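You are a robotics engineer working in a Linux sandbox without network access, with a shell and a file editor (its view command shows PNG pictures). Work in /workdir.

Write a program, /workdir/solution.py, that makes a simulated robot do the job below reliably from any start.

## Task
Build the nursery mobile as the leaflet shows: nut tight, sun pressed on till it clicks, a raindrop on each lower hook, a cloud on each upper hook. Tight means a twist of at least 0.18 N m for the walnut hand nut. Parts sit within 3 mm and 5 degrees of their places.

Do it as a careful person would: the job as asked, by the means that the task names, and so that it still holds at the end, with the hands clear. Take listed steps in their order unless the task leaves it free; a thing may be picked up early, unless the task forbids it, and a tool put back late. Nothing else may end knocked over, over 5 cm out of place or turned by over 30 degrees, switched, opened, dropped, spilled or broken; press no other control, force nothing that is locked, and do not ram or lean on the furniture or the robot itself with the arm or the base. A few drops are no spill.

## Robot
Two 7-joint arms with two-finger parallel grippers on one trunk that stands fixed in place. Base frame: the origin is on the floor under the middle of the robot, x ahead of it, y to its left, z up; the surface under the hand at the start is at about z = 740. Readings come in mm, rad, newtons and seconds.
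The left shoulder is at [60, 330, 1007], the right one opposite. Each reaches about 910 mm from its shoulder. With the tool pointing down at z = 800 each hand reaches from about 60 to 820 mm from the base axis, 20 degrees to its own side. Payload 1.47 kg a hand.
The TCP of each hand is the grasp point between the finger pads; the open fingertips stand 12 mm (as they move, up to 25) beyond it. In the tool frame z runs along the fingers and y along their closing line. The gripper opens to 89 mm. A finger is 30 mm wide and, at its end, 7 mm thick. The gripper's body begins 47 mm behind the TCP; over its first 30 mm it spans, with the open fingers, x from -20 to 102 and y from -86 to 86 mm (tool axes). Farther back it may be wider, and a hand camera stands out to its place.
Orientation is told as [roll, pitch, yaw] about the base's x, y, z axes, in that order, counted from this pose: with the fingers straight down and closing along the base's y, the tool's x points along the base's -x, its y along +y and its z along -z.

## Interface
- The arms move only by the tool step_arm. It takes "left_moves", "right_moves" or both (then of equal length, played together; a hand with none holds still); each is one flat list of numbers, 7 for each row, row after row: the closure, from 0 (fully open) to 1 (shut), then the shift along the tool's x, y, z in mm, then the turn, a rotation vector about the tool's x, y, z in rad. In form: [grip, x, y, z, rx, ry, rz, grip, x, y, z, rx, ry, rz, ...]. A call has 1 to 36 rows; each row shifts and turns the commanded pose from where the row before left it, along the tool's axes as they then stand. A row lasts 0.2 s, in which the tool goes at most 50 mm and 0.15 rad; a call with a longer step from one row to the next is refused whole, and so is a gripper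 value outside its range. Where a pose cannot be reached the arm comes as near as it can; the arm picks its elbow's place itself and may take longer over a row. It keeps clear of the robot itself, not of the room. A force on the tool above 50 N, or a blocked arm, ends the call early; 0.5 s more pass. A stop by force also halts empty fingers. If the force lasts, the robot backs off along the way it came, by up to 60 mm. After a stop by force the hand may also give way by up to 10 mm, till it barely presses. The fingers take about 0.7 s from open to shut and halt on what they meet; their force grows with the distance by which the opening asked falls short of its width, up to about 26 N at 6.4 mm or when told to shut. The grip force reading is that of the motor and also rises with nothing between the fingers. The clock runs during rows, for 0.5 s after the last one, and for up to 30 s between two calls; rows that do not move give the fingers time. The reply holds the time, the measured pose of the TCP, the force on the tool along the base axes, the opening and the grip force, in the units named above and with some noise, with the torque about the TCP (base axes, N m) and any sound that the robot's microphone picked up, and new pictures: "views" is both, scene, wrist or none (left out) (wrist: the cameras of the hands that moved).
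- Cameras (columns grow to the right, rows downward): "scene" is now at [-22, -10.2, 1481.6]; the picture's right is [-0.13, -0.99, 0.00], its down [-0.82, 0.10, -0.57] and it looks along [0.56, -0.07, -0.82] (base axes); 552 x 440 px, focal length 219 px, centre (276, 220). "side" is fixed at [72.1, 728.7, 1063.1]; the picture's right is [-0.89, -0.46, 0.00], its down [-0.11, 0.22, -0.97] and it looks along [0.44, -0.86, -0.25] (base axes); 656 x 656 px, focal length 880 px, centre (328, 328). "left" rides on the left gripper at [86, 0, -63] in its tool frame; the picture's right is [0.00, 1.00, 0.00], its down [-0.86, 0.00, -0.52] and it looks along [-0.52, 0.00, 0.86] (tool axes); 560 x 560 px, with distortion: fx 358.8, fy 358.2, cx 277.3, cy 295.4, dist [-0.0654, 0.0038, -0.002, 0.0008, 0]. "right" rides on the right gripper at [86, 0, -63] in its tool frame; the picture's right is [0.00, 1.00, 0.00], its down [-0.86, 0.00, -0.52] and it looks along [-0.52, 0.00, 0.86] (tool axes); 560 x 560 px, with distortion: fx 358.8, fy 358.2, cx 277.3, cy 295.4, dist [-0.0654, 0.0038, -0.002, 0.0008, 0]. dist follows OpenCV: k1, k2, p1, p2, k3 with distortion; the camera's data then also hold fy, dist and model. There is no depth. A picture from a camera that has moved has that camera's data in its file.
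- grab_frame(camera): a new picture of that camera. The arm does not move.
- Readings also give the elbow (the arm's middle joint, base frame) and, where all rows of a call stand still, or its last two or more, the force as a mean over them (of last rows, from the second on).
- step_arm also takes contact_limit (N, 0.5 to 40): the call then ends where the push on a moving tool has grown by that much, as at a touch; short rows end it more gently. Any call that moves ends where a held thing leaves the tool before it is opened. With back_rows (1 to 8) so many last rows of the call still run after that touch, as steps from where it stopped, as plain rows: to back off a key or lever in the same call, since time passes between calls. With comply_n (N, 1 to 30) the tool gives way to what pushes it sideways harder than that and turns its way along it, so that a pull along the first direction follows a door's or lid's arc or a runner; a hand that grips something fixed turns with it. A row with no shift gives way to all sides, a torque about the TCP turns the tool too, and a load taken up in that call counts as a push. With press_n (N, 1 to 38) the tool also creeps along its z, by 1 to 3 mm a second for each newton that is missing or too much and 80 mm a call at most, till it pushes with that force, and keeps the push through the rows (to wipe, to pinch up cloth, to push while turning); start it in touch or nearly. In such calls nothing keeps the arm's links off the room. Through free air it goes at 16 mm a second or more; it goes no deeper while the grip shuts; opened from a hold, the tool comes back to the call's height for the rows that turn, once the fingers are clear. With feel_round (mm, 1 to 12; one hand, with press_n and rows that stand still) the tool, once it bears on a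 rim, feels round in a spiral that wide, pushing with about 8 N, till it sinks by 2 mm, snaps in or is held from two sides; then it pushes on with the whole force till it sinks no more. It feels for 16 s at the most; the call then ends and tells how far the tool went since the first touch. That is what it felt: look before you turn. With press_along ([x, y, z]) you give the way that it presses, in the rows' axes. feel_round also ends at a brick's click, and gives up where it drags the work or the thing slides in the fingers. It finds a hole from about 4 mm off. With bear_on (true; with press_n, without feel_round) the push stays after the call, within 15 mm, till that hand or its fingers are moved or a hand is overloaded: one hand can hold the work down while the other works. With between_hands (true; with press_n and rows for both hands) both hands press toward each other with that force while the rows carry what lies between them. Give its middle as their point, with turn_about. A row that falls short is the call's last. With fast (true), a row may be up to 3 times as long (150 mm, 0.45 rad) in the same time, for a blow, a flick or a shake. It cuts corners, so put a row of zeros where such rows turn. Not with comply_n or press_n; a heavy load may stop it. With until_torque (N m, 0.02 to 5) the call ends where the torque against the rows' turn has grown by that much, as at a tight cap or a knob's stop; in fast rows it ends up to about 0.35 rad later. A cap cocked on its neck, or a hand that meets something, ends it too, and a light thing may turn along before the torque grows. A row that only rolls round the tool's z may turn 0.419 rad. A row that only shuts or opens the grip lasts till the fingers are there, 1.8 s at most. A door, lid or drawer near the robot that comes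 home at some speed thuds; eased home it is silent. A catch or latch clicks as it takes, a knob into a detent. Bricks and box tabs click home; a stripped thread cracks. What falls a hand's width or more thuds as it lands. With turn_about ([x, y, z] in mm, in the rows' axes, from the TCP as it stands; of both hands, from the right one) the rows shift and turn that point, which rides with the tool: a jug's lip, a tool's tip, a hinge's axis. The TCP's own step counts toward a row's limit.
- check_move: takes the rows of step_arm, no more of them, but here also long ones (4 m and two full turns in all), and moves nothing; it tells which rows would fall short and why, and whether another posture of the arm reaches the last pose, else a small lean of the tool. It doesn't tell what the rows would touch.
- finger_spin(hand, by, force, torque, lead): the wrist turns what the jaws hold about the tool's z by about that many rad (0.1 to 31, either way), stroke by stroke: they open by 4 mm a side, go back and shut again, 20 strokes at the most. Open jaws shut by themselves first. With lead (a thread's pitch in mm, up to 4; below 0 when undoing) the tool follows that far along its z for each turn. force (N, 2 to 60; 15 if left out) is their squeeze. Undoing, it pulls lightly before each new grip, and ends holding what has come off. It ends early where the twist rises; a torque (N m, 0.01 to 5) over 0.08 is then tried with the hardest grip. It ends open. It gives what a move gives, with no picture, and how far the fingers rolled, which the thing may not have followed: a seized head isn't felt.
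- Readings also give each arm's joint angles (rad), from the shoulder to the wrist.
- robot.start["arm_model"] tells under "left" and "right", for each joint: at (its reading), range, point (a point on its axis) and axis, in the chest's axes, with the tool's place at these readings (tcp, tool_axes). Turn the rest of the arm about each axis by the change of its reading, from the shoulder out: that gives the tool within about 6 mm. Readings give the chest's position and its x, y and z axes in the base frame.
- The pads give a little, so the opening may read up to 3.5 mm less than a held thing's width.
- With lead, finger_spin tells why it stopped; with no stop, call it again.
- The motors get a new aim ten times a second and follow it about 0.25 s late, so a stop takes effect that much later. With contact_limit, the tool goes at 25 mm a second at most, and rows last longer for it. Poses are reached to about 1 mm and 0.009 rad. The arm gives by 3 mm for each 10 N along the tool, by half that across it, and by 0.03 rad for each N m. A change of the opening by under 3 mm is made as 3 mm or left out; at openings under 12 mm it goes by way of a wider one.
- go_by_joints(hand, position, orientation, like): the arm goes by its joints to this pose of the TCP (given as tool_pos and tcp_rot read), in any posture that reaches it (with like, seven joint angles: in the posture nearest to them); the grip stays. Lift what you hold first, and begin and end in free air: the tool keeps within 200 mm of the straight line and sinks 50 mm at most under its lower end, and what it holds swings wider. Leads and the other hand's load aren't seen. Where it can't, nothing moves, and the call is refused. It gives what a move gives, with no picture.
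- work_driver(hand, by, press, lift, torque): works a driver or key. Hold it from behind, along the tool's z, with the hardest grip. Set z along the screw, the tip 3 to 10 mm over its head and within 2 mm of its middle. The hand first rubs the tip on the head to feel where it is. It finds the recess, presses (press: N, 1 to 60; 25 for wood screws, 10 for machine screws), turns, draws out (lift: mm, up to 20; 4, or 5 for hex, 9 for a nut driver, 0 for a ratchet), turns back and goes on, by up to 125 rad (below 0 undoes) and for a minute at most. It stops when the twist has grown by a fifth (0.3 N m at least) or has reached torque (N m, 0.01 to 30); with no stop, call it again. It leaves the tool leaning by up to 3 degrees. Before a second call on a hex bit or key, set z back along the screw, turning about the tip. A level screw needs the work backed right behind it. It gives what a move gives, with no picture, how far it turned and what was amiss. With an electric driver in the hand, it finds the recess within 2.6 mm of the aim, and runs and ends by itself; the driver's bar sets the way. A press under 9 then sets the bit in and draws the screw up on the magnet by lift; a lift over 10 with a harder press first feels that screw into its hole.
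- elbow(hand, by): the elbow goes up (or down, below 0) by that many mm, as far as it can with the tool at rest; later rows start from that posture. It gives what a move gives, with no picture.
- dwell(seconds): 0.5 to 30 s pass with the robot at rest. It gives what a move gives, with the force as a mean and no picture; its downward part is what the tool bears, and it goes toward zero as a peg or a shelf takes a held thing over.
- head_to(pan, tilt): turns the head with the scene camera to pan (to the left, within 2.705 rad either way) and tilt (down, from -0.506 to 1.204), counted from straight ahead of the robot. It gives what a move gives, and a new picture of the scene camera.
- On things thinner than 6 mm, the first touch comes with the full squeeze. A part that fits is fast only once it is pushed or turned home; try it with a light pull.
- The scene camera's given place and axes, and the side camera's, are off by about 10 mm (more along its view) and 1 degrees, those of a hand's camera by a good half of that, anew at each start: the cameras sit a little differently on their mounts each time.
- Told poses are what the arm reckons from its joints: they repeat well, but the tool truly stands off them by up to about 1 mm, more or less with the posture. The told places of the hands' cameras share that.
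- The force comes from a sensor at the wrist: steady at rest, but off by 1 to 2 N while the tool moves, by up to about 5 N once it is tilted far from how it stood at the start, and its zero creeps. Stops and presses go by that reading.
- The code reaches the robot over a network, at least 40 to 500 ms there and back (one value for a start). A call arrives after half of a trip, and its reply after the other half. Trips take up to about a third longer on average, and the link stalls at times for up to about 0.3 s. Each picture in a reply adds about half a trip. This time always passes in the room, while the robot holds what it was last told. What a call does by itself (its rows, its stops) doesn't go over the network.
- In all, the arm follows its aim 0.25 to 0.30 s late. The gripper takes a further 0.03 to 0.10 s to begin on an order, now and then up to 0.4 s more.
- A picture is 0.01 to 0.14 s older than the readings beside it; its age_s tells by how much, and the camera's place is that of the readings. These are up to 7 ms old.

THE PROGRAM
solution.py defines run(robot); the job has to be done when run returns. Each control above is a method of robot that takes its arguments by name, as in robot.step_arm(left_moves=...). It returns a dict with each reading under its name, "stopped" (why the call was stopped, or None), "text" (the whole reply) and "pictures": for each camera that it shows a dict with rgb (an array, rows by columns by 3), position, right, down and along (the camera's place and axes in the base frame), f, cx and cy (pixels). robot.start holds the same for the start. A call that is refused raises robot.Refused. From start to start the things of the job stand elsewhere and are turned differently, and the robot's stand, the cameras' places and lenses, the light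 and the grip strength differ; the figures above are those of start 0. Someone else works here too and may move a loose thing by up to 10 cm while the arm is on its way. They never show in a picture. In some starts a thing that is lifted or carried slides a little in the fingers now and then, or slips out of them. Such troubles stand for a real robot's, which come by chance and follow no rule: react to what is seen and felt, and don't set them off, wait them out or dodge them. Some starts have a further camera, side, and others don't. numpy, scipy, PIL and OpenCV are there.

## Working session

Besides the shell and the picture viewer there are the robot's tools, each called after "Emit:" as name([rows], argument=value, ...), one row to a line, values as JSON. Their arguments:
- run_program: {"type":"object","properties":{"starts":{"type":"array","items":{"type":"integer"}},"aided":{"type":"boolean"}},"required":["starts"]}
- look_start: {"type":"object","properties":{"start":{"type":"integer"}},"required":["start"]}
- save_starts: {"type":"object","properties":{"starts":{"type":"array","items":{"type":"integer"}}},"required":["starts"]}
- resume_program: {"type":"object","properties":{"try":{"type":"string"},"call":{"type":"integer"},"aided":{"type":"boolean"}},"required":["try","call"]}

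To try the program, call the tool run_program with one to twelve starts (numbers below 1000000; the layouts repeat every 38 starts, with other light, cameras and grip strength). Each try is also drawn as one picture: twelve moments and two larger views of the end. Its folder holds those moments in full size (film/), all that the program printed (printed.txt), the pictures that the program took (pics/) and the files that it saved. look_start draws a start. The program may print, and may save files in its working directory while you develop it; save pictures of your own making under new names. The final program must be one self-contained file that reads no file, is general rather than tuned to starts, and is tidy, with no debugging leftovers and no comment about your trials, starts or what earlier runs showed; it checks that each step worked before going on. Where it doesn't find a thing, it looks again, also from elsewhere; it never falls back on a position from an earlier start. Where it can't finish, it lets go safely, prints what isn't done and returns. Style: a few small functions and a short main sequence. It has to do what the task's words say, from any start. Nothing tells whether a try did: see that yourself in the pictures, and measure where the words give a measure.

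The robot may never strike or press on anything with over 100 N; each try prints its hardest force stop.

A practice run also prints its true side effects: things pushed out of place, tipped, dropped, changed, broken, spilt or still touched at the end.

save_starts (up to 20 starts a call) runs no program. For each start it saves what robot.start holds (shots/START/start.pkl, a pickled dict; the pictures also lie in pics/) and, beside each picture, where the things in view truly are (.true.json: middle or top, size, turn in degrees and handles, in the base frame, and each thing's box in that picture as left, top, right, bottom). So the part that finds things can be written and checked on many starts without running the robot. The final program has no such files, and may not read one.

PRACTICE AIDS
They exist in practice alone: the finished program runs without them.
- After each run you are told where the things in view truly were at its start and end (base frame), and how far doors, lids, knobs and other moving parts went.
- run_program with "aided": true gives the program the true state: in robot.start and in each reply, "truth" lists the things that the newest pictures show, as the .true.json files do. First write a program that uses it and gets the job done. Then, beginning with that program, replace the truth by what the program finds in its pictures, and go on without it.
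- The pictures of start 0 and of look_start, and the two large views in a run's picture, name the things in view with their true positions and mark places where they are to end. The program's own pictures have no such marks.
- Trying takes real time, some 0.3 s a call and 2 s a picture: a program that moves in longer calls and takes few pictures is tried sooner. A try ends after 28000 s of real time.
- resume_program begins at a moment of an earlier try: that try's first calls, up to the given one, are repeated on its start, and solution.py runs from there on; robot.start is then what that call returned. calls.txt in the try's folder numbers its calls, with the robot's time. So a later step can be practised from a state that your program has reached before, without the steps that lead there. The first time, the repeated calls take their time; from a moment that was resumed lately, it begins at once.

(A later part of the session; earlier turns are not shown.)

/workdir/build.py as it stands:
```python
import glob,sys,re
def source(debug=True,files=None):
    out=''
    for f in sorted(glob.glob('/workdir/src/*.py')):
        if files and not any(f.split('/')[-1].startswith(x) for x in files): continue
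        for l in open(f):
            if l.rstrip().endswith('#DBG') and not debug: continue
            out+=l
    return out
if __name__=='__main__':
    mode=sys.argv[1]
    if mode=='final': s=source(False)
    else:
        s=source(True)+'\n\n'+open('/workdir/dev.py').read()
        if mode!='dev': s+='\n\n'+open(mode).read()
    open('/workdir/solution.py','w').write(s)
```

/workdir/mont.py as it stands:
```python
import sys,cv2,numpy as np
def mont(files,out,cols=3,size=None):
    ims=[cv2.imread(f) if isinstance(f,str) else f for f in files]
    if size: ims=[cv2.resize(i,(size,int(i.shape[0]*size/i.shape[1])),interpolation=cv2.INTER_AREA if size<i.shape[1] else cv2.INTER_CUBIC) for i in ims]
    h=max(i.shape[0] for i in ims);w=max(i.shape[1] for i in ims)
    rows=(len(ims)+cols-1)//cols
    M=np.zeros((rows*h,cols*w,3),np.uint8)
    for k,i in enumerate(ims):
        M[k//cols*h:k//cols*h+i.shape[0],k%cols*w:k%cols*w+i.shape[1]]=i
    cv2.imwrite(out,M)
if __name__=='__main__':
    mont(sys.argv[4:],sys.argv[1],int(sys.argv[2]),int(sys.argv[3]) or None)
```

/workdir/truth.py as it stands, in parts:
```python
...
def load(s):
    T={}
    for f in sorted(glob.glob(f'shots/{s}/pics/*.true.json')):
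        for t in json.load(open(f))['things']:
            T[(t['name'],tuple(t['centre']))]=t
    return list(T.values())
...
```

```bash
cd /workdir && cat src/20_camera.py src/30_shapes.py
```

```text
# ---------------------------------------------------------------- fitting shapes to pictures

NOMINAL_MOUNT = pose(86, 0, -63, np.pi / 2, 0, np.radians(-31.13))


class Shape:
    """Probes on a thing's outline: rows of point, tangent, radius, colour weights and a flag.

    A probe's edge lies its radius off the point, across the tangent as the camera sees it. The colour weights
    make the inside brighter than the outside. Flagged probes count only on the silhouette of their convex hull.
    """

    def __init__(self, *probes):
        self.probes = np.vstack(probes)
        self.point, self.tangent, self.colour = self.probes[:, :3], self.probes[:, 3:6], self.probes[:, 7:10]
        self.radius, self.convex = self.probes[:, 6], self.probes[:, 10] > 0
        self.balls = np.unique(self.probes[:, [0, 1, 2, 6]].round(2), axis=0)
        self.hull = np.unique(self.probes[self.convex][:, [0, 1, 2, 6]].round(2), axis=0)


def weighed(change, colours):
    """How much of a change of colour is of the wanted sort; with no weights, any change counts."""
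    grey = change.mean(-1)
    anyhow = np.hypot(grey, 3 * size(change - grey[..., None]))
    return np.where(colours.any(-1), (change * colours).sum(-1), anyhow)


class View:
    """A picture of a hand camera, with the place that it was taken from."""

    def __init__(self, picture, tool, mount, gap):
        self.picture, self.tool, self.gap, self.camera = picture, tool, gap, tool @ mount
        self.eye = self.camera[:3, 3]
        self.image = cv2.GaussianBlur(picture['rgb'].astype(np.float32), (0, 0), .7) + 8
        self.free = np.zeros(self.image.shape[:2], np.uint8)
        self.free[5:-50, 5:-5] = 1
        for box in corners(hand_boxes(gap)[:4]):
            cv2.fillConvexPoly(self.free, cv2.convexHull(self.pixels(carried(tool, box)).astype(np.int32)), 0)

    def pixels(self, points):
        local = (points - self.eye) @ self.camera[:3, :3]
        depth = np.maximum(local[..., 2], .6 * size(local[..., :2]) + 1)
        x, y, lens = local[..., 0] / depth, local[..., 1] / depth, self.picture
        k1, k2, p1, p2, k3 = lens['dist']
        r = x * x + y * y
        gain = 1 + r * (k1 + r * (k2 + r * k3))
        return np.stack([lens['cx'] + lens['f'] * (x * gain + 2 * p1 * x * y + p2 * (r + 2 * x * x)),
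                         lens['cy'] + lens['fy'] * (y * gain + p1 * (r + 2 * y * y) + 2 * p2 * x * y)], -1)

    def sample(self, pixels, layer=None):
        layer = self.image if layer is None else layer
        return cv2.remap(layer, pixels.astype(np.float32), None, cv2.INTER_LINEAR,
                         borderMode=cv2.BORDER_REPLICATE)

    def shows(self, point):
        return self.sample(self.pixels(point)[None, None], self.free)[0, 0] > 0

    def outline(self, shape, poses):
        """For each pose and probe: its pixel, the pixels per mm outward, and whether it can be seen."""
        points = carried(poses, shape.point)
        normals = unit(np.cross(points - self.eye, shape.tangent @ np.swapaxes(poses[:, :3, :3], 1, 2)))
        edge = points + shape.radius[:, None] * normals
        spots = self.pixels(edge)
        seen = self.sample(spots, self.free) > 0
        if len(shape.hull):
            own = (normals[:, shape.convex] @ poses[:, :3, :3]).astype(np.float32)
            farthest = (own @ shape.hull[:, :3].T.astype(np.float32) + shape.hull[:, 3].astype(np.float32)).max(2)
            seen[:, shape.convex] &= (own * shape.point[shape.convex]).sum(2) + shape.radius[shape.convex] > farthest - .3
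        return spots, self.pixels(edge + normals) - spots, seen

    def contrast(self, shape, poses, width):
        """For each pose and probe: how clearly there is an edge of the right colour, and whether it can be seen."""
        spots, outward, seen = self.outline(shape, poses)
        width = np.maximum(width, 1.8 / size(outward))
        depth = np.where(shape.radius > 0, np.minimum(shape.radius, width), width)
        inside = self.sample(spots - outward * depth[..., None])
        outside = self.sample(spots + outward * width[..., None])
        return np.tanh(4 * weighed((inside - outside) / (inside + outside), shape.colour)) * seen, seen

    def edges(self, spots, normals, colours, reach):
        """How far along its normal each probe's nearest clear edge lies, in pixels, and how clear it is."""
        along = np.arange(-reach - 3, reach + 3.01, .25)
        line = spots[:, None] + along[:, None] * normals[:, None]
        sideways = normals[:, None, ::-1] * [1.5, -1.5]
        strip = self.sample(line) + self.sample(line + sideways) + self.sample(line - sideways)
        slope = weighed(-4 * gaussian_filter1d(strip / strip.mean(1, keepdims=True), 2.5, 1, 1), colours[:, None])
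        best, row = np.argmax((slope * np.exp(-.5 * (along / reach) ** 2))[:, 12:-12], 1) + 12, np.arange(len(spots))
        for _ in range(4):
            best += np.argmax([slope[row, best + step] for step in (-1, 0, 1)], 0) - 1
        before, peak, after = (slope[row, best + step] for step in (-1, 0, 1))
        return along[best] + np.clip((before - after) / np.minimum(before - 2 * peak + after, -1e-6), -2, 2) / 8, peak


def match(sights, poses, width=1.):
    """How well the shapes lie on edges in their views, from 0 to 1, for each pose."""
    poses = np.reshape(poses, (-1, 4, 4))
    values, seen = zip(*(view.contrast(shape, poses, width) for view, shape in sights))
    return np.hstack(values).sum(1) / (np.hstack(seen).sum(1) + 4)


def stirred(start, frame, steps):
    """The poses got by moving start along and about the axes of a frame."""
    return frame @ nudged(np.eye(4), steps) @ inverse(frame) @ start


def refine(sights, start, frame, freedom, reaches=(5, 3, 2, 1.5)):
    """The pose near start that puts the probes on the edges. Freedom: how far it may move in the frame's axes."""
    small = np.array([.1, .1, .1, .001, .001, .001])
    total, hold = np.zeros(6), 1 / np.array(freedom) ** 2
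    for reach in reaches:
        poses, rows = stirred(start, frame, total + np.vstack([np.zeros(6), np.diag(small)])), []
        for view, shape in sights:
            spots, outward, seen = view.outline(shape, poses)
            normals = unit(outward[0])
            offset, clear = view.edges(spots[0], normals, shape.colour, reach)
            slopes = ((spots[1:] - spots[0]) * normals).sum(2).T / small
            rows.append(np.column_stack([slopes, offset, np.clip(clear * 12 - .3, 0, 1) * seen[0]]))
        slopes, offset, trust = np.hsplit(np.vstack(rows), [6, 7])
        step = np.zeros(6)
        for _ in range(5):
            weighted = slopes * trust / (1 + ((offset - slopes @ step[:, None]) / (reach / 2)) ** 2) / reach
            step = np.linalg.solve(weighted.T @ slopes + np.diag(hold), weighted.T @ offset[:, 0] - hold * total)
        total += step
    return stirred(start, frame, total)[0]


def explore(sights, guesses, pivot, spread, widths=(3., 2., 1.3)):
    """The best pose bred from the guesses, by shifting them and turning them about a point of the shape."""
    random, poses = np.random.default_rng(0), np.reshape(guesses, (-1, 4, 4))
    for turn, width in enumerate(widths):
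        parents = poses[np.arange(max(len(poses), 400)) % len(poses)]
        frames = np.tile(np.eye(4), (len(parents), 1, 1))
        frames[:, :3, 3] = carried(parents, np.array([pivot]))[:, 0]
        steps = random.normal(size=(len(parents), 6)) * spread * .5 ** turn
        steps[:len(poses)] = 0
        poses = stirred(parents, frames, steps)
        poses = poses[np.argsort(-match(sights, poses, width))[:16]]
    return poses[0]


# ---------------------------------------------------------------- what the things look like

BRASS, YELLOW, BLUE, WHITE = (.3, 1.4, -1.7), (1.5, .2, -1.8), (-2, 1, .7), (-.3, .5, 1.6)
TEAL, RED, DARK, LIGHT, ANY = (-1.7, .8, .6), (1.6, -2.2, .2), (0, -1.2, -.4), (1.5, 1.5, 1.5), (0, 0, 0)


def probes(points, tangents, radius, colour, convex=False):
    points, tangents = np.broadcast_arrays(np.atleast_2d(points), tangents)
    return np.column_stack([points, unit(tangents), np.tile([radius, *colour, convex], (len(points), 1))])


def edge(start, end, count, colour, radius=0., convex=False):
    share = (np.arange(count)[:, None] + .5) / count
    return probes(np.multiply(start, 1 - share) + np.multiply(end, share), np.subtract(end, start), radius, colour, convex)


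def rod(start, end, radius, count, colour, convex=False):
    return np.vstack([edge(a, b, count, colour, radius, convex) for a, b in ((start, end), (end, start))])


def circle(radius, height, colour, count=20, convex=False):
    c, s = np.cos(angles(count)), np.sin(angles(count))
    return probes(np.column_stack([radius * c, radius * s, 0 * c + height]), np.column_stack([-s, c, 0 * c]),
                  0, colour, convex)


def square(width, height, colour, count=3, convex=False):
    points = np.array([[1, 1, 0], [-1, 1, 0], [-1, -1, 0], [1, -1, 0]]) * width / 2 + height * UP
    return np.vstack([edge(points[i - 1], points[i], count, colour, convex=convex) for i in range(4)])


def ball(centre, radius, colour, count=24):
    height = np.linspace(-1, 1, count + 2)[1:-1]
    around, flat = np.arange(count) * 2.39996, np.sqrt(1 - height ** 2)
    return probes(centre, np.column_stack([flat * np.cos(around), flat * np.sin(around), height]), radius, colour, True)


def moved(where, rows):
    return np.column_stack([carried(where, rows[:, :3]), rows[:, 3:6] @ where[:3, :3].T, rows[:, 6:]])


def cylinder(radius, height, colour, count=20):
    rims = np.vstack([circle(radius, side * height / 2, colour, count, True) for side in (-1, 1)])
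    middle = pose(z=height / 2)
    return np.vstack([moved(middle, rims), moved(middle @ pose(roll=np.pi), rims)])


def eye(height):
    ring = circle(9.3, 0, BRASS, 14)
    ring[:, 6] = 1.15
    return np.vstack([moved(pose(z=height, roll=side * np.pi / 2), ring) for side in (-1, 1)])


def hooks(hollow, yaw):
    """Four wires, each with a dip at this distance from the middle and a ball beyond it."""
    bends = [(19, 0, 11), (hollow - 18, 0, 11), (hollow, 0, 3), (hollow + 12, 0, 11)]
    wire = np.vstack([rod(a, b, 1.7, count, BRASS) for a, b, count in zip(bends, bends[1:], (4, 2, 2))]
                     + [ball((hollow + 15, 0, 15.5), 2.7, BRASS, 6) * np.r_[np.ones(10), 0]])
    return np.vstack([moved(pose(yaw=yaw + turn), wire) for turn in angles(4)])


def fingers(gap):
    """The edges of both fingers that the hand camera sees against the room."""
    lines = [((15.6, 2.8, -1.8), (15.6, 6.2, -1.8), 3), ((15.6, 6.9, -3.5), (15.6, 6.9, -14 if gap > 30 else -10), 5),
             ((-10, 0, -.7), (11, 0, -.7), 6), ((-14.8, 0, -33), (-14.8, 0, -7), 8)]
    if gap < 50:
        lines.append(((7.9, 13.8, -15), (7.9, 13.8, -29), 5))
    shift, mirror = np.array([0, gap / 2, np.sqrt(55.45 ** 2 - (gap / 2 - 8.96) ** 2) - 30.45]), np.array([1, -1, 1])
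    return Shape(*(edge(b + shift, a + shift, count, DARK) for a, b, count in lines),
                 *(edge((a + shift) * mirror, (b + shift) * mirror, count, DARK) for a, b, count in lines))


def block(width, low, high, colour, count=3):
    """An upright square bar."""
    rims = np.vstack([square(width, side * (high - low) / 2, colour, count, True) for side in (-1, 1)])
    sides = [rod((x, y, low), (x, y, high), 0, count, colour, True) for x in (-width / 2, width / 2) for y in (-width / 2, width / 2)]
    middle = pose(z=(low + high) / 2)
    return np.vstack([moved(middle, rims), moved(middle @ pose(roll=np.pi), rims), *sides])


def grip(height, wide, tight, width, lean=0., at=(0, 0), yaw=0.):
    """A grip that has the part's axis, at this height, at (x, z) of the tool. A lean below 0 lowers the camera."""
    return Grip(pose(z=height, yaw=yaw, pitch=lean) @ DOWN @ pose(-at[0], 0, -at[1]), wide, tight, width)


def side_grips(wide, tight, width, leans=(-.35, .35, -.66, .66)):
    """Leaning grips on a flat part, with the lower corner of the fingers just clear of its foot."""
    tip = fingertip(max(tight, width - 6))
    return [grip(1.5, wide, tight, width, lean, (np.sign(-lean) * (15.5 - 2 * np.cos(lean)), tip + 2 * np.sin(abs(lean))))
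            for lean in leans]


def eye_grips(height):
    return [grip(height, 36, 17.5, 20.9, lean, (0, 14), np.pi / 2) for lean in (-.3, -.15, -.5, .35, .55)]


@dataclass(eq=False)
class Grip:
    """The tool's pose in the part's frame, the openings to come with and to hold with, and the part's width."""
    tool: np.ndarray
    wide: float
    tight: float
    width: float


@dataclass(eq=False)
class Kind:
    """A sort of thing. Its spot (colour, inner and outer radius, height) is what gives it away from afar."""
    name: str
    shape: Shape
    spot: tuple
    grips: list = ()
    symmetry: int = 0
    eye: float = 0.


@dataclass(eq=False)
class Part:
    kind: Kind
    pose: np.ndarray = None
    mounted: bool = False


STUD = np.vstack([rod((0, 0, 195), (0, 0, 205), 3.8, 6, ANY), circle(3, 207, ANY, 8)])
BASE = Kind('base', Shape(square(16.3, 24, DARK, 6), circle(58, 24, LIGHT, 16)), (DARK, 3, 18, 26), symmetry=4)
HOLDER = Kind('holder', Shape(block(49.8, 0, 20, DARK)), (DARK, 19, 42, 15), symmetry=4)
POST = Kind('post', Shape(STUD, rod((0, 0, 180), (0, 0, 194), 3.8, 4, ANY), rod((0, 0, 25), (0, 0, 96), 12, 6, ANY),
                          block(10, 100, 178, ANY, 5)), (ANY, 6, 20, 100),
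            [grip(162, 36, 0, 10, lean, (0, 14)) for lean in (0, -.35, .35)], 4)
TEAL_RING = Kind('teal ring', Shape(cylinder(28.6, 10, TEAL, 28)), (TEAL, 22, 37, 7), side_grips(76, 54, 58, (-.68,)))
LARGE_CROSS = Kind('large cross', Shape(hooks(80, 0), square(10.5, 14, DARK, 4)), (DARK, 1, 11, 16),
                   [grip(26, 46, 0, 33.5, yaw=np.pi / 4)], 4)
SLEEVE = Kind('sleeve', Shape(cylinder(10.8, 44, WHITE), rod((0, 0, 4), (0, 0, 42), 11, 4, WHITE), circle(7.4, 44, DARK, 14)),
              (DARK, 3, 9.3, 46), [grip(55, 38, 0, 22)])
SMALL_CROSS = Kind('small cross', Shape(hooks(58, np.pi / 4), square(10.6, 14, DARK), cylinder(16.6, 14, DARK)),
                   (DARK, 11, 26, 9), [grip(26, 46, 0, 33.5)], 4)
RED_RING = Kind('red ring', Shape(cylinder(13.6, 10, RED, 24)), (RED, 10, 21, 7), [grip(26.3, 44, 0, 28)])
NUT = Kind('nut', Shape(cylinder(14.7, 14, DARK, 24), circle(4.1, 14, DARK, 12)), (DARK, 9, 23, 9), [grip(26.3, 46, 0, 29.5)])
SUN = Kind('sun', Shape(ball((0, 0, 13), 17, YELLOW, 30), *(ball((17 * np.cos(a), 17 * np.sin(a), 11), 5, YELLOW, 12)
                                                           for a in angles(12))),
           (YELLOW, 12, 30, 14), [grip(27.5, 58, 37, 43)])
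DROP = Kind('raindrop', Shape(ball((0, 0, 11), 12.6, BLUE, 36), ball((0, 0, 34), 2.8, BLUE, 12), eye(53),
                              rod((0, 0, 39), (0, 0, 43), 1, 1, BRASS)), (BLUE, 7, 24, 12), eye_grips(53), 2, 53)
CLOUD = Kind('cloud', Shape(ball((-14.5, 0, 9), 9.7, WHITE, 24), ball((14.5, 0, 9), 9.7, WHITE, 24),
                            ball((0, 0, 17.5), 10.7, WHITE, 36), eye(44), rod((0, 0, 30), (0, 0, 34), 1, 1, BRASS)),
             (WHITE, 6, 32, 12), eye_grips(44), 2, 44)
```

```bash
cd /workdir && cat src/35_find.py src/40_arm.py src/50_plan.py
```

```text
# ---------------------------------------------------------------- finding things

GRID = 2.


def patches(views, kind, area):
    """Places in the area (a grid of points) that stand out to all sides as this kind's spot would, best first."""
    colour, inner, outer, height = kind.spot
    points, responses = area + (BOARD - 2 + height) * UP, []
    around = np.column_stack([np.cos(angles(12)), np.sin(angles(12))]) / GRID
    for view in views:
        pixels = view.pixels(points)
        shade = cv2.GaussianBlur(np.log(view.sample(pixels)) @ np.float32(colour), (0, 0), 1)
        inside, outside = ([np.roll(shade, np.rint(way * radius).astype(int), (0, 1)) for way in around]
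                           for radius in (inner, outer))
        hidden = (view.sample(pixels, view.free) == 0) | (unit(view.eye - points)[..., 2] < .6)
        responses.append(np.ma.masked_array(np.sort(np.subtract(inside, outside), 0)[1:5].mean(0), hidden))
    response = cv2.GaussianBlur(np.ma.median(np.ma.stack(responses), 0).filled(0).astype(np.float32), (0, 0), 1.5)
    peaks = (response == cv2.dilate(response, np.ones((13, 13)))) & (response > .08)
    return points[peaks][np.argsort(-response[peaks])]


def best_views(views, point, count=3):
    showing = [view for view in views if view.shows(point)]
    return sorted(showing, key=lambda view: size(view.eye - point) / max(unit(view.eye - point)[2], .1))[:count]


def locate(views, kind, point, base):
    """The pose of a thing of this kind whose spot is near the point, and how well it matches."""
    sights = [(view, kind.shape) for view in best_views(views, point)]
    if not sights:
        return None, 0.
    height = kind.spot[3]
    floor = pose(point[0], point[1], BOARD if base is None else ground(base, point)[0])
    yaws = angles(8 * kind.symmetry)[:8] if kind.symmetry else [0.]
    upright = np.array([floor @ pose(x, y, yaw=yaw) for x in (-4, 0, 4) for y in (-4, 0, 4) for yaw in yaws])
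    turn = .05 if kind.symmetry else 1e-4
    trials = [(upright, [2, 2, 0, 0, 0, turn], [6, 6, .4, .003, .003, turn * 4])]
    if base is not None and abs(abs(carried(inverse(base), point[None])[0, 1]) - 310) < 35:
        trials.append((upright, [2, 2, 3, .2, .2, turn], [6, 6, 4, .2, .2, turn * 4]))
    if kind.count > 1:
        lying = [floor @ pose(z=11.5, yaw=yaw) @ pose(pitch=1.7) @ pose(z=-height, yaw=roll)
                 for yaw in angles(32) for roll in (np.pi / 2 + angles(8)[:4 if kind is DROP else 1])]
        trials.append((lying, [2.5, 2.5, .5, .1, .1, .1], [6, 6, 1.5, .2, .2, .2]))
    results = []
    for rank, (guesses, spread, freedom) in enumerate(trials):
        rough = explore(sights, guesses, height * UP, spread)
        fine = refine(sights, rough, pose(*carried(rough, height * UP[None])[0]), freedom)
        results.append((fine, match(sights, fine)[0] - .04 * (rank > 0)))
    return max(results, key=lambda result: result[1])


def grid(frame, xs, ys):
    x, y = np.meshgrid(np.arange(*xs, GRID), np.arange(*ys, GRID))
    return carried(frame, np.stack([x, y, 0 * x], -1)) * [1, 1, 0]


def ground(base, points):
    """Height of the board or the table under these points."""
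    local = carried(inverse(base), np.atleast_2d(points))
    return np.where((local[..., 0] > -207) & (abs(local[..., 1]) < 302), BOARD, TABLE)


# ---------------------------------------------------------------- arms

class Arm:
    def __init__(self, robot, side):
        self.robot, self.side = robot, side
        self.chain = Chain(robot.start['arm_model'][side], np.array(robot.start['chest position']))
        self.rest = pose(290, self.chain.point[0, 1], 1230, np.pi) @ DOWN
        self.mount = NOMINAL_MOUNT
        self.opening, self.load, self.grip, self.hold = 89., None, None, None
        self.read(robot.start)

    def read(self, reply):
        roll, pitch, yaw = reply[self.side + '_tcp_rot']
        self.tool = pose(*reply[self.side + '_tool_pos'], yaw, pitch, roll) @ DOWN
        self.joints = np.array(reply[self.side + '_joint angles'])
        self.force = np.array(reply[self.side + '_wrist_force'])
        self.gap = reply[self.side + '_finger_gap']
        return reply

    def call(self, control, **arguments):
        try:
            return self.read(getattr(self.robot, control)(**arguments))
        except self.robot.Refused as refusal:
            raise Trouble(f'{control} was refused: {refusal}') from refusal

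    def play(self, steps, **options):
        """Plays shifts and turns along the tool's axes, at the present opening."""
        rows = np.column_stack([np.full(len(steps), 1 - self.opening / 89), steps])
        for first in range(0, len(rows), 36):
            reply = self.call('step_arm', **{self.side + '_moves': rows[first:first + 36].ravel().tolist()}, **options)
            if reply['stopped']:
                break
        return reply

    def wait(self, rows=1, **options):
        return self.play(np.zeros((rows, 6)), **options)

    def line(self, *targets, stride=25., **options):
        """Moves the tool straight from target to target; tells whether it got through unstopped."""
        steps, now = [], self.tool
        for target in targets:
            whole = difference(target, now)
            count = int(max(size(whole[:3]) / stride, size(whole[3:]) / .1)) + 1
            way = nudged(now, np.outer(np.arange(count + 1) / count, whole))
            steps += list(difference(inverse(way[:-1]) @ way[1:], np.eye(4)))
            now = target
        return not self.play(steps, **options)['stopped']

    def glide(self, *targets, limit=5., stride=25.):
        """A straight move that has to meet nothing and has to arrive."""
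        if not self.line(*targets, stride=stride, contact_limit=limit) or gap_between(self.tool, targets[-1]) > 4:
            raise Trouble(f'the {self.side} hand was held up')

    def settle(self, target):
        """Goes to a pose close by, as exactly as the arm can."""
        for _ in range(3):
            error = difference(target, self.tool)
            if size(error[:3]) < .3 and size(error[3:]) < .004:
                break
            self.glide(target, stride=10.)

    def spread(self, opening):
        self.opening = opening
        self.wait(2)

    def swing(self, joints):
        """Goes to a posture by the joints, in pieces short enough to keep to the straight way there."""
        count = int(abs(joints - self.joints).max() / 1.5) + 1
        for posture in np.linspace(self.joints, joints, count + 1)[1:]:
            tool = self.chain.forward(posture)[0][0]
            angle = Rotation.from_matrix((tool @ DOWN)[:3, :3]).as_euler('xyz')
            reply = self.call('go_by_joints', hand=self.side, position=tool[:3, 3].tolist(),
                              orientation=angle.tolist(), like=posture.tolist())
            if gap_between(self.tool, tool) > 8:
                raise Trouble(f'the {self.side} arm fell short: {reply["stopped"]}')

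    def look(self):
        picture = self.wait(views='wrist')['pictures'][self.side]
        return View(picture, self.tool, self.mount, self.gap)

    def limbs(self, joints):
        """The tool poses, and balls round the forearm and wrist, for these postures."""
        tools, points, _ = self.chain.forward(joints)
        share = np.linspace(0, 1, 6)[:, None]
        centres = np.concatenate([points[:, 3, None] * (1 - share) + points[:, 4, None] * share,
                                  carried(tools, np.outer([-175, -215, -260], UP))], 1)
        return tools, centres, np.array([60.] * 6 + [48., 48., 52.])

    def balls(self, joints):
        tools, centres, radii = self.limbs(joints)
        hand = carried(tools[0], corners(hand_boxes(self.opening)).reshape(-1, 3))
        return np.vstack([np.column_stack([centres[0], radii]), np.column_stack([hand, np.full(len(hand), 12.)])])


# ---------------------------------------------------------------- finding room

def fixtures():
    """Balls round the leaflet, the spools, the cloth and the window sill, in the frame of the mobile's base."""
    leaflet = [(173 + 145 * up, y, 265 * up - 7, 16) for up in np.linspace(0, 1, 14) for y in range(-210, 211, 21)]
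    spools = [(x, y, 18, 26) for x in range(105, 300, 40) for y in (-345, -400)]
    cloth = [(x, y, -5, 35) for x in range(0, 300, 50) for y in (345, 395)]
    sill = [(x, WALL, 215, 35) for x in range(-800, -360, 40)]
    return np.array(leaflet + spools + cloth + sill)


def placed(where, balls):
    return np.column_stack([carried(where, balls[:, :3]), balls[:, 3]])


class Cell:
    """The two arms, and what is known of the things round them."""

    def __init__(self, robot):
        self.robot = robot
        self.arms = [Arm(robot, 'left'), Arm(robot, 'right')]
        self.base, self.holder, self.parts = None, None, []
        self.random = np.random.default_rng(0)

    def other(self, arm):
        return self.arms[arm is self.arms[0]]

    def obstacles(self, arm, without=(), loose_only=False):
        """Balls round all that this arm has to keep clear of. An idle other arm counts as resting."""
        things = [part for part in self.parts + [self.holder]
                  if part.pose is not None and part not in without and part is not arm.load]
        other = self.other(arm)
        balls = [placed(part.pose, part.kind.balls) for part in things if not part.mounted]
        balls += [placed(self.base.pose, fixtures()), other.balls(other.chain.solve(other.rest))]
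        if not loose_only:
            balls += [placed(part.pose, part.kind.balls) for part in things + [self.base] if part.mounted]
        return np.vstack(balls)

    def clearance(self, arm, joints, balls, opening, load=None, boxes=slice(None)):
        """For each posture, the least distance of the hand, arm and load from the balls, table and wall."""
        joints = np.atleast_2d(joints)
        good, room = ~np.isnan(joints[:, 0]), np.full(len(joints), -np.inf)
        if not good.any():
            return room
        tools, centres, radii = arm.limbs(joints[good])
        hand = hand_boxes(opening)
        if load is not None:
            hand = np.concatenate([hand, load[None]])
        nearest = cdist(centres.reshape(-1, 3), balls[:, :3]) - balls[:, 3]
        gaps = [(nearest.min(1).reshape(len(tools), -1) - radii).min(1)]
        balls = balls[(cdist(tools[:, :3, 3], balls[:, :3]) - balls[:, 3]).min(0) < 240]
        local = carried(inverse(tools), balls[:, :3]).astype(np.float32)
        for low, high in hand[boxes].astype(np.float32):
            outside = np.maximum(np.maximum(low - local, local - high), 0)
            gaps.append((np.sqrt(np.einsum('...i,...i', outside, outside)) - balls[:, 3]).min(1, initial=99))
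        body = carried(tools, corners(hand[4:9]).reshape(-1, 3))
        gaps.append((body[..., 2] - ground(self.base.pose, body)).min(1))
        gaps.append((centres[..., 2] - radii).min(1) - BOARD)
        gaps.append((carried(inverse(self.base.pose), centres)[..., 1] - radii).min(1) - WALL)
        room[good] = np.min(gaps, 0)
        return room

    def travel(self, arm, tool, balls=None):
        """Takes the hand to a pose, by way of raised postures where the direct way is not free."""
        balls = self.obstacles(arm) if balls is None else balls
        load = arm.load and bounds(placed(arm.hold, arm.load.kind.balls))
        ends = np.array([arm.joints, arm.chain.solve(tool)[0]])
        if np.isnan(ends).any():
            raise Trouble(f'the {arm.side} hand cannot reach there')

        def room(a, b):
            way = np.linspace(a, b, int(abs(a - b).max() / .05) + 3)
            lowest = arm.chain.forward(way)[0][:, 2, 3]
            if lowest.min() < min(lowest[0], lowest[-1], 900) - 3:
                return -np.inf
            return self.clearance(arm, way, balls, arm.opening, load).min()

        needs = np.minimum(self.clearance(arm, ends, balls, arm.opening, load) * .8 - 1, 18)
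        if room(*ends) > 18 or (gap_between(arm.tool, tool) < 60 and room(*ends) > needs.min()):
            return arm.swing(ends[1])
        stops = [[end] + [stop for stop in self.raised(arm, end) if room(end, stop) > need]
                 for end, need in zip(ends, needs)]
        routes = sorted(((a, b) for a in stops[0] for b in stops[1]),
                        key=lambda way: size(np.diff([ends[0], *way, ends[1]], axis=0)).sum())
        for need in (18, 10, needs.min()):
            for route in routes:
                if room(*route) > need:
                    for posture in (*route, ends[1]):
                        if abs(posture - arm.joints).max() > .03 or posture is ends[1]:
                            arm.swing(posture)
                    return None
        raise Trouble(f'no free way for the {arm.side} arm')

    def raised(self, arm, joints):
        tool = arm.chain.forward(joints)[0][0]
        inward, outward = unit(np.array([arm.chain.point[0] - tool[:3, 3], tool[:3, 3] - self.base.pose[:3, 3]])
                               * [1, 1, 0])
        shifts = [up * UP + aside for up in (40, 100, 170, 260) for aside in (0, 90 * inward, 70 * outward)]
        postures = arm.chain.solve([pose(*shift) @ tool for shift in shifts])
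        return postures[abs(postures - joints).max(1) < 1.5]

    def park(self, arm):
        if gap_between(arm.tool, arm.rest) > 10:
            self.travel(arm, arm.rest)

    def take_over(self, arm):
        """Makes this arm the working one."""
        self.park(self.other(arm))

    def viewpoint(self, arm, target, distance, avoid=()):
        """The handiest tool pose with a steep, free view of a point, away from earlier cameras; and its worth."""
        sight = unit(np.array([0, -.16, 1])) * distance
        tools = np.array([pose(yaw=yaw, pitch=pitch) @ DOWN for yaw in angles(12) for pitch in (0, .3)])
        cameras = tools @ arm.mount
        tools[:, :3, 3] = target - carried(cameras, sight[None])[:, 0]
        eyes, joints = (tools @ arm.mount)[:, :3, 3], arm.chain.solve(tools)
        worth = np.minimum(self.clearance(arm, joints, self.obstacles(arm), arm.opening), 30)
        worth -= 4 * np.nan_to_num(size(joints - arm.joints))
        for eye in avoid:
            worth -= np.maximum(0, .5 * distance - size(eyes - eye))
        return tools[np.argmax(worth)], worth.max()

    def look_at(self, arm, target, distance, avoid=()):
        self.take_over(arm)
        self.travel(arm, self.viewpoint(arm, target, distance, avoid)[0])
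        return arm.look()


def bounds(balls):
    return np.array([(balls[:, :3] - balls[:, 3:]).min(0), (balls[:, :3] + balls[:, 3:]).max(0)])
```

```bash
cd /workdir && cat collect.py off.py t1.py t2.py
```

```text
import pickle,time
@dataclass(eq=False)
class K: balls:object
@dataclass(eq=False)
class P:
    kind:object
    pose:object
    mounted:bool=False
def run(robot):
    cell=Cell(robot); L,R=cell.arms; log=[]
    truth={(t['name'],tuple(t['centre'])):t for t in robot.start['truth']}
    def keep(v,arm,tag):
        pic=dict(v.picture); log.append(dict(side=arm.side,pic=pic,tool=v.tool,gap=v.gap,tag=tag)); 
    post=[t for t in truth.values() if t['name']=='mobile post'][0]; b=np.array(post['centre'][:2])-[118,107]
    cell.base=P(K(np.array([[0,0,0,60.]])),pose(*b,747,-.024),True)
    cell.holder=P(K(np.array([[0,0,z,14.] for z in range(0,205,20)])),pose(*post['centre'][:2],747))
    cell.parts=[P(K(np.array([[0,0,0,max(t['size'])/2 if 'cross' not in t['name'] and 'post' not in t['name'] else 20]])),pose(*t['centre'])) for t in truth.values()]
    for arm in cell.arms:
        arm.line(pose(z=max(0,1100-arm.tool[2,3]))@arm.tool,stride=40)
    for arm in cell.arms: arm.swing(arm.chain.solve(arm.rest)[0])
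    for arm in cell.arms:
        cell.take_over(arm)
        s=1 if arm is L else -1
        tool=pose(440,20+s*60,1070,-s*np.pi/2,.45)@DOWN
        arm.swing(arm.chain.solve(tool)[0])
        for g in (89,67,45,22):
            arm.spread(g); keep(arm.look(),arm,'cal')
        arm.spread(89)
    t0=time.time()
    for arm,ts in ((R,[(50,-120),(50,-320),(-120,-320),(-120,-120)]),(L,[(-120,60),(-100,230),(80,230),(50,40)])):
        for t in ts:
            try: keep(cell.look_at(arm,carried(cell.base.pose,np.array([[*t,0]]))[0],330),arm,'survey')
            except Trouble as e: print('trouble',t,e)
    print('survey',time.time()-t0)
    seen={}
    for t in sorted(truth.values(),key=lambda t:-t['centre'][1]):
        n=t['name']; seen[n]=seen.get(n,0)+1
        if t["tilt"]<3 and (seen[n]>1 or (int(b.sum())//50+len(n))%2): continue
        c=np.array(t['centre']); arm=L if c[1]>b[1]+20 else R
        if 'post' in n: c[2]=920
        eyes=[]
        for d in (190,170):
            try:
                arm.spread(50); v=cell.look_at(arm,c,d,eyes); eyes.append(v.camera[:3,3]); keep(v,arm,n)
            except Trouble as e: print('trouble',n,c,e)
    pickle.dump(dict(log=log,truth=list(truth.values()),base=b),open('log.pkl','wb'))
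    print('all',time.time()-t0)
import build,pickle,glob,time,sys
from mont import mont
exec(build.source())
np.set_printoptions(precision=2,suppress=True,linewidth=170)
def draw(v,sights_poses,box=None,f=3,pad=18,out=None):
    P=[]
    for sh,T in sights_poses:
        s,o,seen=v.outline(sh,T[None]); P.append(np.c_[s[0],unit(o[0])][seen[0]])
    P=np.vstack(P)
    if box is None:
        if not len(P): return np.zeros((out or 100,out or 100,3),np.uint8)
        c=(P[:,:2].min(0)+P[:,:2].max(0))/2; h=min(279,np.ptp(P[:,:2],axis=0).max()/2+pad); c=np.clip(c,h,559-h); box=np.r_[c-h,c+h].astype(int)
    if out: f=out/(box[2]-box[0])
    im=cv2.resize(np.ascontiguousarray(v.picture['rgb'][box[1]:box[3],box[0]:box[2],::-1]),None,fx=f,fy=f,interpolation=cv2.INTER_CUBIC)
    for x,y,nx,ny in P:
        a=(np.array([x,y])-box[:2]+.5)*f-.5; t=np.array([-ny,nx])*3
        cv2.line(im,tuple(((a-t)*16).astype(int).tolist()),tuple(((a+t)*16).astype(int).tolist()),(255,0,255),1,cv2.LINE_AA,4)
    return cv2.resize(im,(out,out)) if out else im
def label(im,t): cv2.putText(im,t,(3,12),0,.42,(0,0,255),1); return im
LOGS=sorted(glob.glob('/workdir/runs/02[01]*/log.pkl'))
from off import *
def calibrate(views):
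    sights=[]
    for v in views:
        v=View(v.picture,np.eye(4),NOMINAL_MOUNT,v.gap); v.free[5:-5,5:-5]=1; sights.append((v,fingers(v.gap)))
    grid=np.arange(-12,13,3)
    e=explore(sights,[pose(x,y,z) for x in grid for y in grid for z in grid],(0,0,0),[1.5,1.5,1.5,.008,.008,.008],(3,2,1.2,.8))
    f=refine(sights,e,np.eye(4),[8,8,8,.03,.03,.03],(6,4,3,2,1.5,1.5))
    return inverse(f)@NOMINAL_MOUNT,sights,f,e
if __name__=='__main__':
  ims=[];M={}
  for f in LOGS:
    D=pickle.load(open(f,'rb'))
    for side in('left','right'):
        V=[View(l['pic'],l['tool'],NOMINAL_MOUNT,l['gap']) for l in D['log'] if l['tag']=='cal' and l['side']==side]
        t=time.time(); m,S,fit,e=calibrate(V); M[f,side]=m
        print(f[14:25],side,difference(m,NOMINAL_MOUNT)*[1,1,1,100,100,100],match(S,e,.6),match(S,fit,.6),round(time.time()-t,2))
        ims.append(draw(S[2][0],[(S[2][1],fit)],[100,320,460,560],1.1))
  mont(ims,'v/a.png',4); pickle.dump(M,open('mounts.pkl','wb'))
from off import *
M=pickle.load(open('mounts.pkl','rb'))
NAMES={'blue felt raindrop':DROP,'white felt cloud':CLOUD,'teal felt ring':TEAL_RING,'red spacer ring':RED_RING,'yellow felt sun':SUN,'mobile post':HOLDER,'large hook cross':LARGE_CROSS,'small hook cross':SMALL_CROSS,'white spacer sleeve':SLEEVE,'walnut hand nut':NUT}
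def views(f,D,tags): return [View(l['pic'],l['tool'],M[f,l['side']],l['gap']) for l in D['log'] if tags(l)]
if __name__=='__main__':
  ims=[]
  for f in LOGS[int(sys.argv[1]):int(sys.argv[2])]:
    D=pickle.load(open(f,'rb')); t0=time.time()
    V=views(f,D,lambda l:l['tag']=='cal' and l['gap']>80)
    res=[locate(V,BASE,p,None) for p in patches(V,BASE,grid(np.eye(4),(330,700),(-160,240)))[:6]]
    res.sort(key=lambda r:-r[1]); B=res[0][0]
    print(f[14:25],'base',B[:2,3]-D['base'],(heading(B)+.7)%(np.pi/2)-.7,np.array([r[1] for r in res]))
    B=pose(*D['base'],747,-.024)
    V+=views(f,D,lambda l:l['tag']=='survey')
    A=grid(B,(-240,220),(-420,320))
    for n,k in NAMES.items():
        P=patches(V,k,A); L=carried(inverse(B),P)
        P=P[~((L[:,0]<-220)|((L[:,0]>165)&(abs(L[:,1])<225))|((L[:,0]>75)&(L[:,1]<-315)))][:k.count+6]
        res=[locate(V,k,p,B) for p in P]
        T=[t for t in D['truth'] if t['name']==n]; out=[];false=[];hit=set()
        for i,(T1,s) in sorted(enumerate(res),key=lambda r:-r[1][1]):
            if T1 is None: continue
            c=carried(T1,np.array([[0,0,T[0]['size'][2]/2]]))[0]; j=np.argmin([size(c[:2]-t['centre'][:2]) for t in T]); t=T[j]; e=c-t['centre']
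            if size(e[:2])<15 and j not in hit:
                hit.add(j); per=360/max(k.symmetry,1)
                out.append(f"#{i} {s:.2f} e{e[0]:.1f},{e[1]:.1f}"+(f" y{(np.degrees(heading(T1))-t['yaw']+per/2)%per-per/2:.0f}" if k.symmetry else '')+(f" t{np.degrees(tilt(T1)):.0f}/{t['tilt']}" if t['tilt'] or tilt(T1)>.05 else ''))
                v=best_views(V,c)[0]; ims.append(label(draw(v,[(k.shape,T1)],out=190,pad=8),f'{s:.2f}'))
            elif size(e[:2])>30: false.append(s)
        print('  ',k.name,'|'.join(out),'MISSED'*(len(T)-len(hit)),'false %.2f'%max(false+[0]))
    print('   time',time.time()-t0)
  mont(ims[:48],'v/a.png',8)
```

```bash
cd /workdir && cat truth.py mont.py && ls shots | head -50 && ls runs && python - <<'E'
import json
t=json.load(open('shots/0/pics/000_scene.true.json')) if False else None
import glob
print(glob.glob('shots/0/pics/*'))
E
```

```text
import json,glob,sys
def load(s):
    T={}
    for f in sorted(glob.glob(f'shots/{s}/pics/*.true.json')):
        for t in json.load(open(f))['things']:
            T[(t['name'],tuple(t['centre']))]=t
    return list(T.values())
if __name__=='__main__':
  for s in sys.argv[1:]:
    print('start',s)
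    for t in sorted(load(s),key=lambda t:t['name']):
        print('   ',t['name'],t['centre'],t['size'],t['yaw'],t['tilt'],t['foot_top_z'],{k:v for k,v in t.items() if k not in('name','centre','size','yaw','tilt','foot_top_z','box')})
import sys,cv2,numpy as np
def mont(files,out,cols=3,size=None):
    ims=[cv2.imread(f) if isinstance(f,str) else f for f in files]
    if size: ims=[cv2.resize(i,(size,int(i.shape[0]*size/i.shape[1])),interpolation=cv2.INTER_AREA if size<i.shape[1] else cv2.INTER_CUBIC) for i in ims]
    h=max(i.shape[0] for i in ims);w=max(i.shape[1] for i in ims)
    rows=(len(ims)+cols-1)//cols
    M=np.zeros((rows*h,cols*w,3),np.uint8)
    for k,i in enumerate(ims):
        M[k//cols*h:k//cols*h+i.shape[0],k%cols*w:k%cols*w+i.shape[1]]=i
    cv2.imwrite(out,M)
if __name__=='__main__':
    mont(sys.argv[4:],sys.argv[1],int(sys.argv[2]),int(sys.argv[3]) or None)
0
1
10
11
12
13
14
15
16
17
18
19
2
20
21
22
23
24
25
26
27
28
29
3
30
31
32
33
34
35
36
37
38
39
4
5
6
7
8
9
003_start0
004_start0
005_start0
006_start0
006_start1
006_start2
007_start0
008_start0
009_start0
010_start0
011_start0
012_start0
013_start0
014_start0
015_start0
016_start0
017_start0
018_start0
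019_start0
020_start19
020_start37
021_start1
021_start12
021_start20
021_start24
021_start31
021_start34
021_start4
['shots/0/pics/000_scene.png', 'shots/0/pics/000_left.json', 'shots/0/pics/000_left.png', 'shots/0/pics/000_side.true.json', 'shots/0/pics/000_scene.json', 'shots/0/pics/000_scene.true.json', 'shots/0/pics/000_right.true.json', 'shots/0/pics/000_right.png', 'shots/0/pics/000_left.true.json', 'shots/0/pics/000_side.json', 'shots/0/pics/000_right.json', 'shots/0/pics/000_side.png']
```

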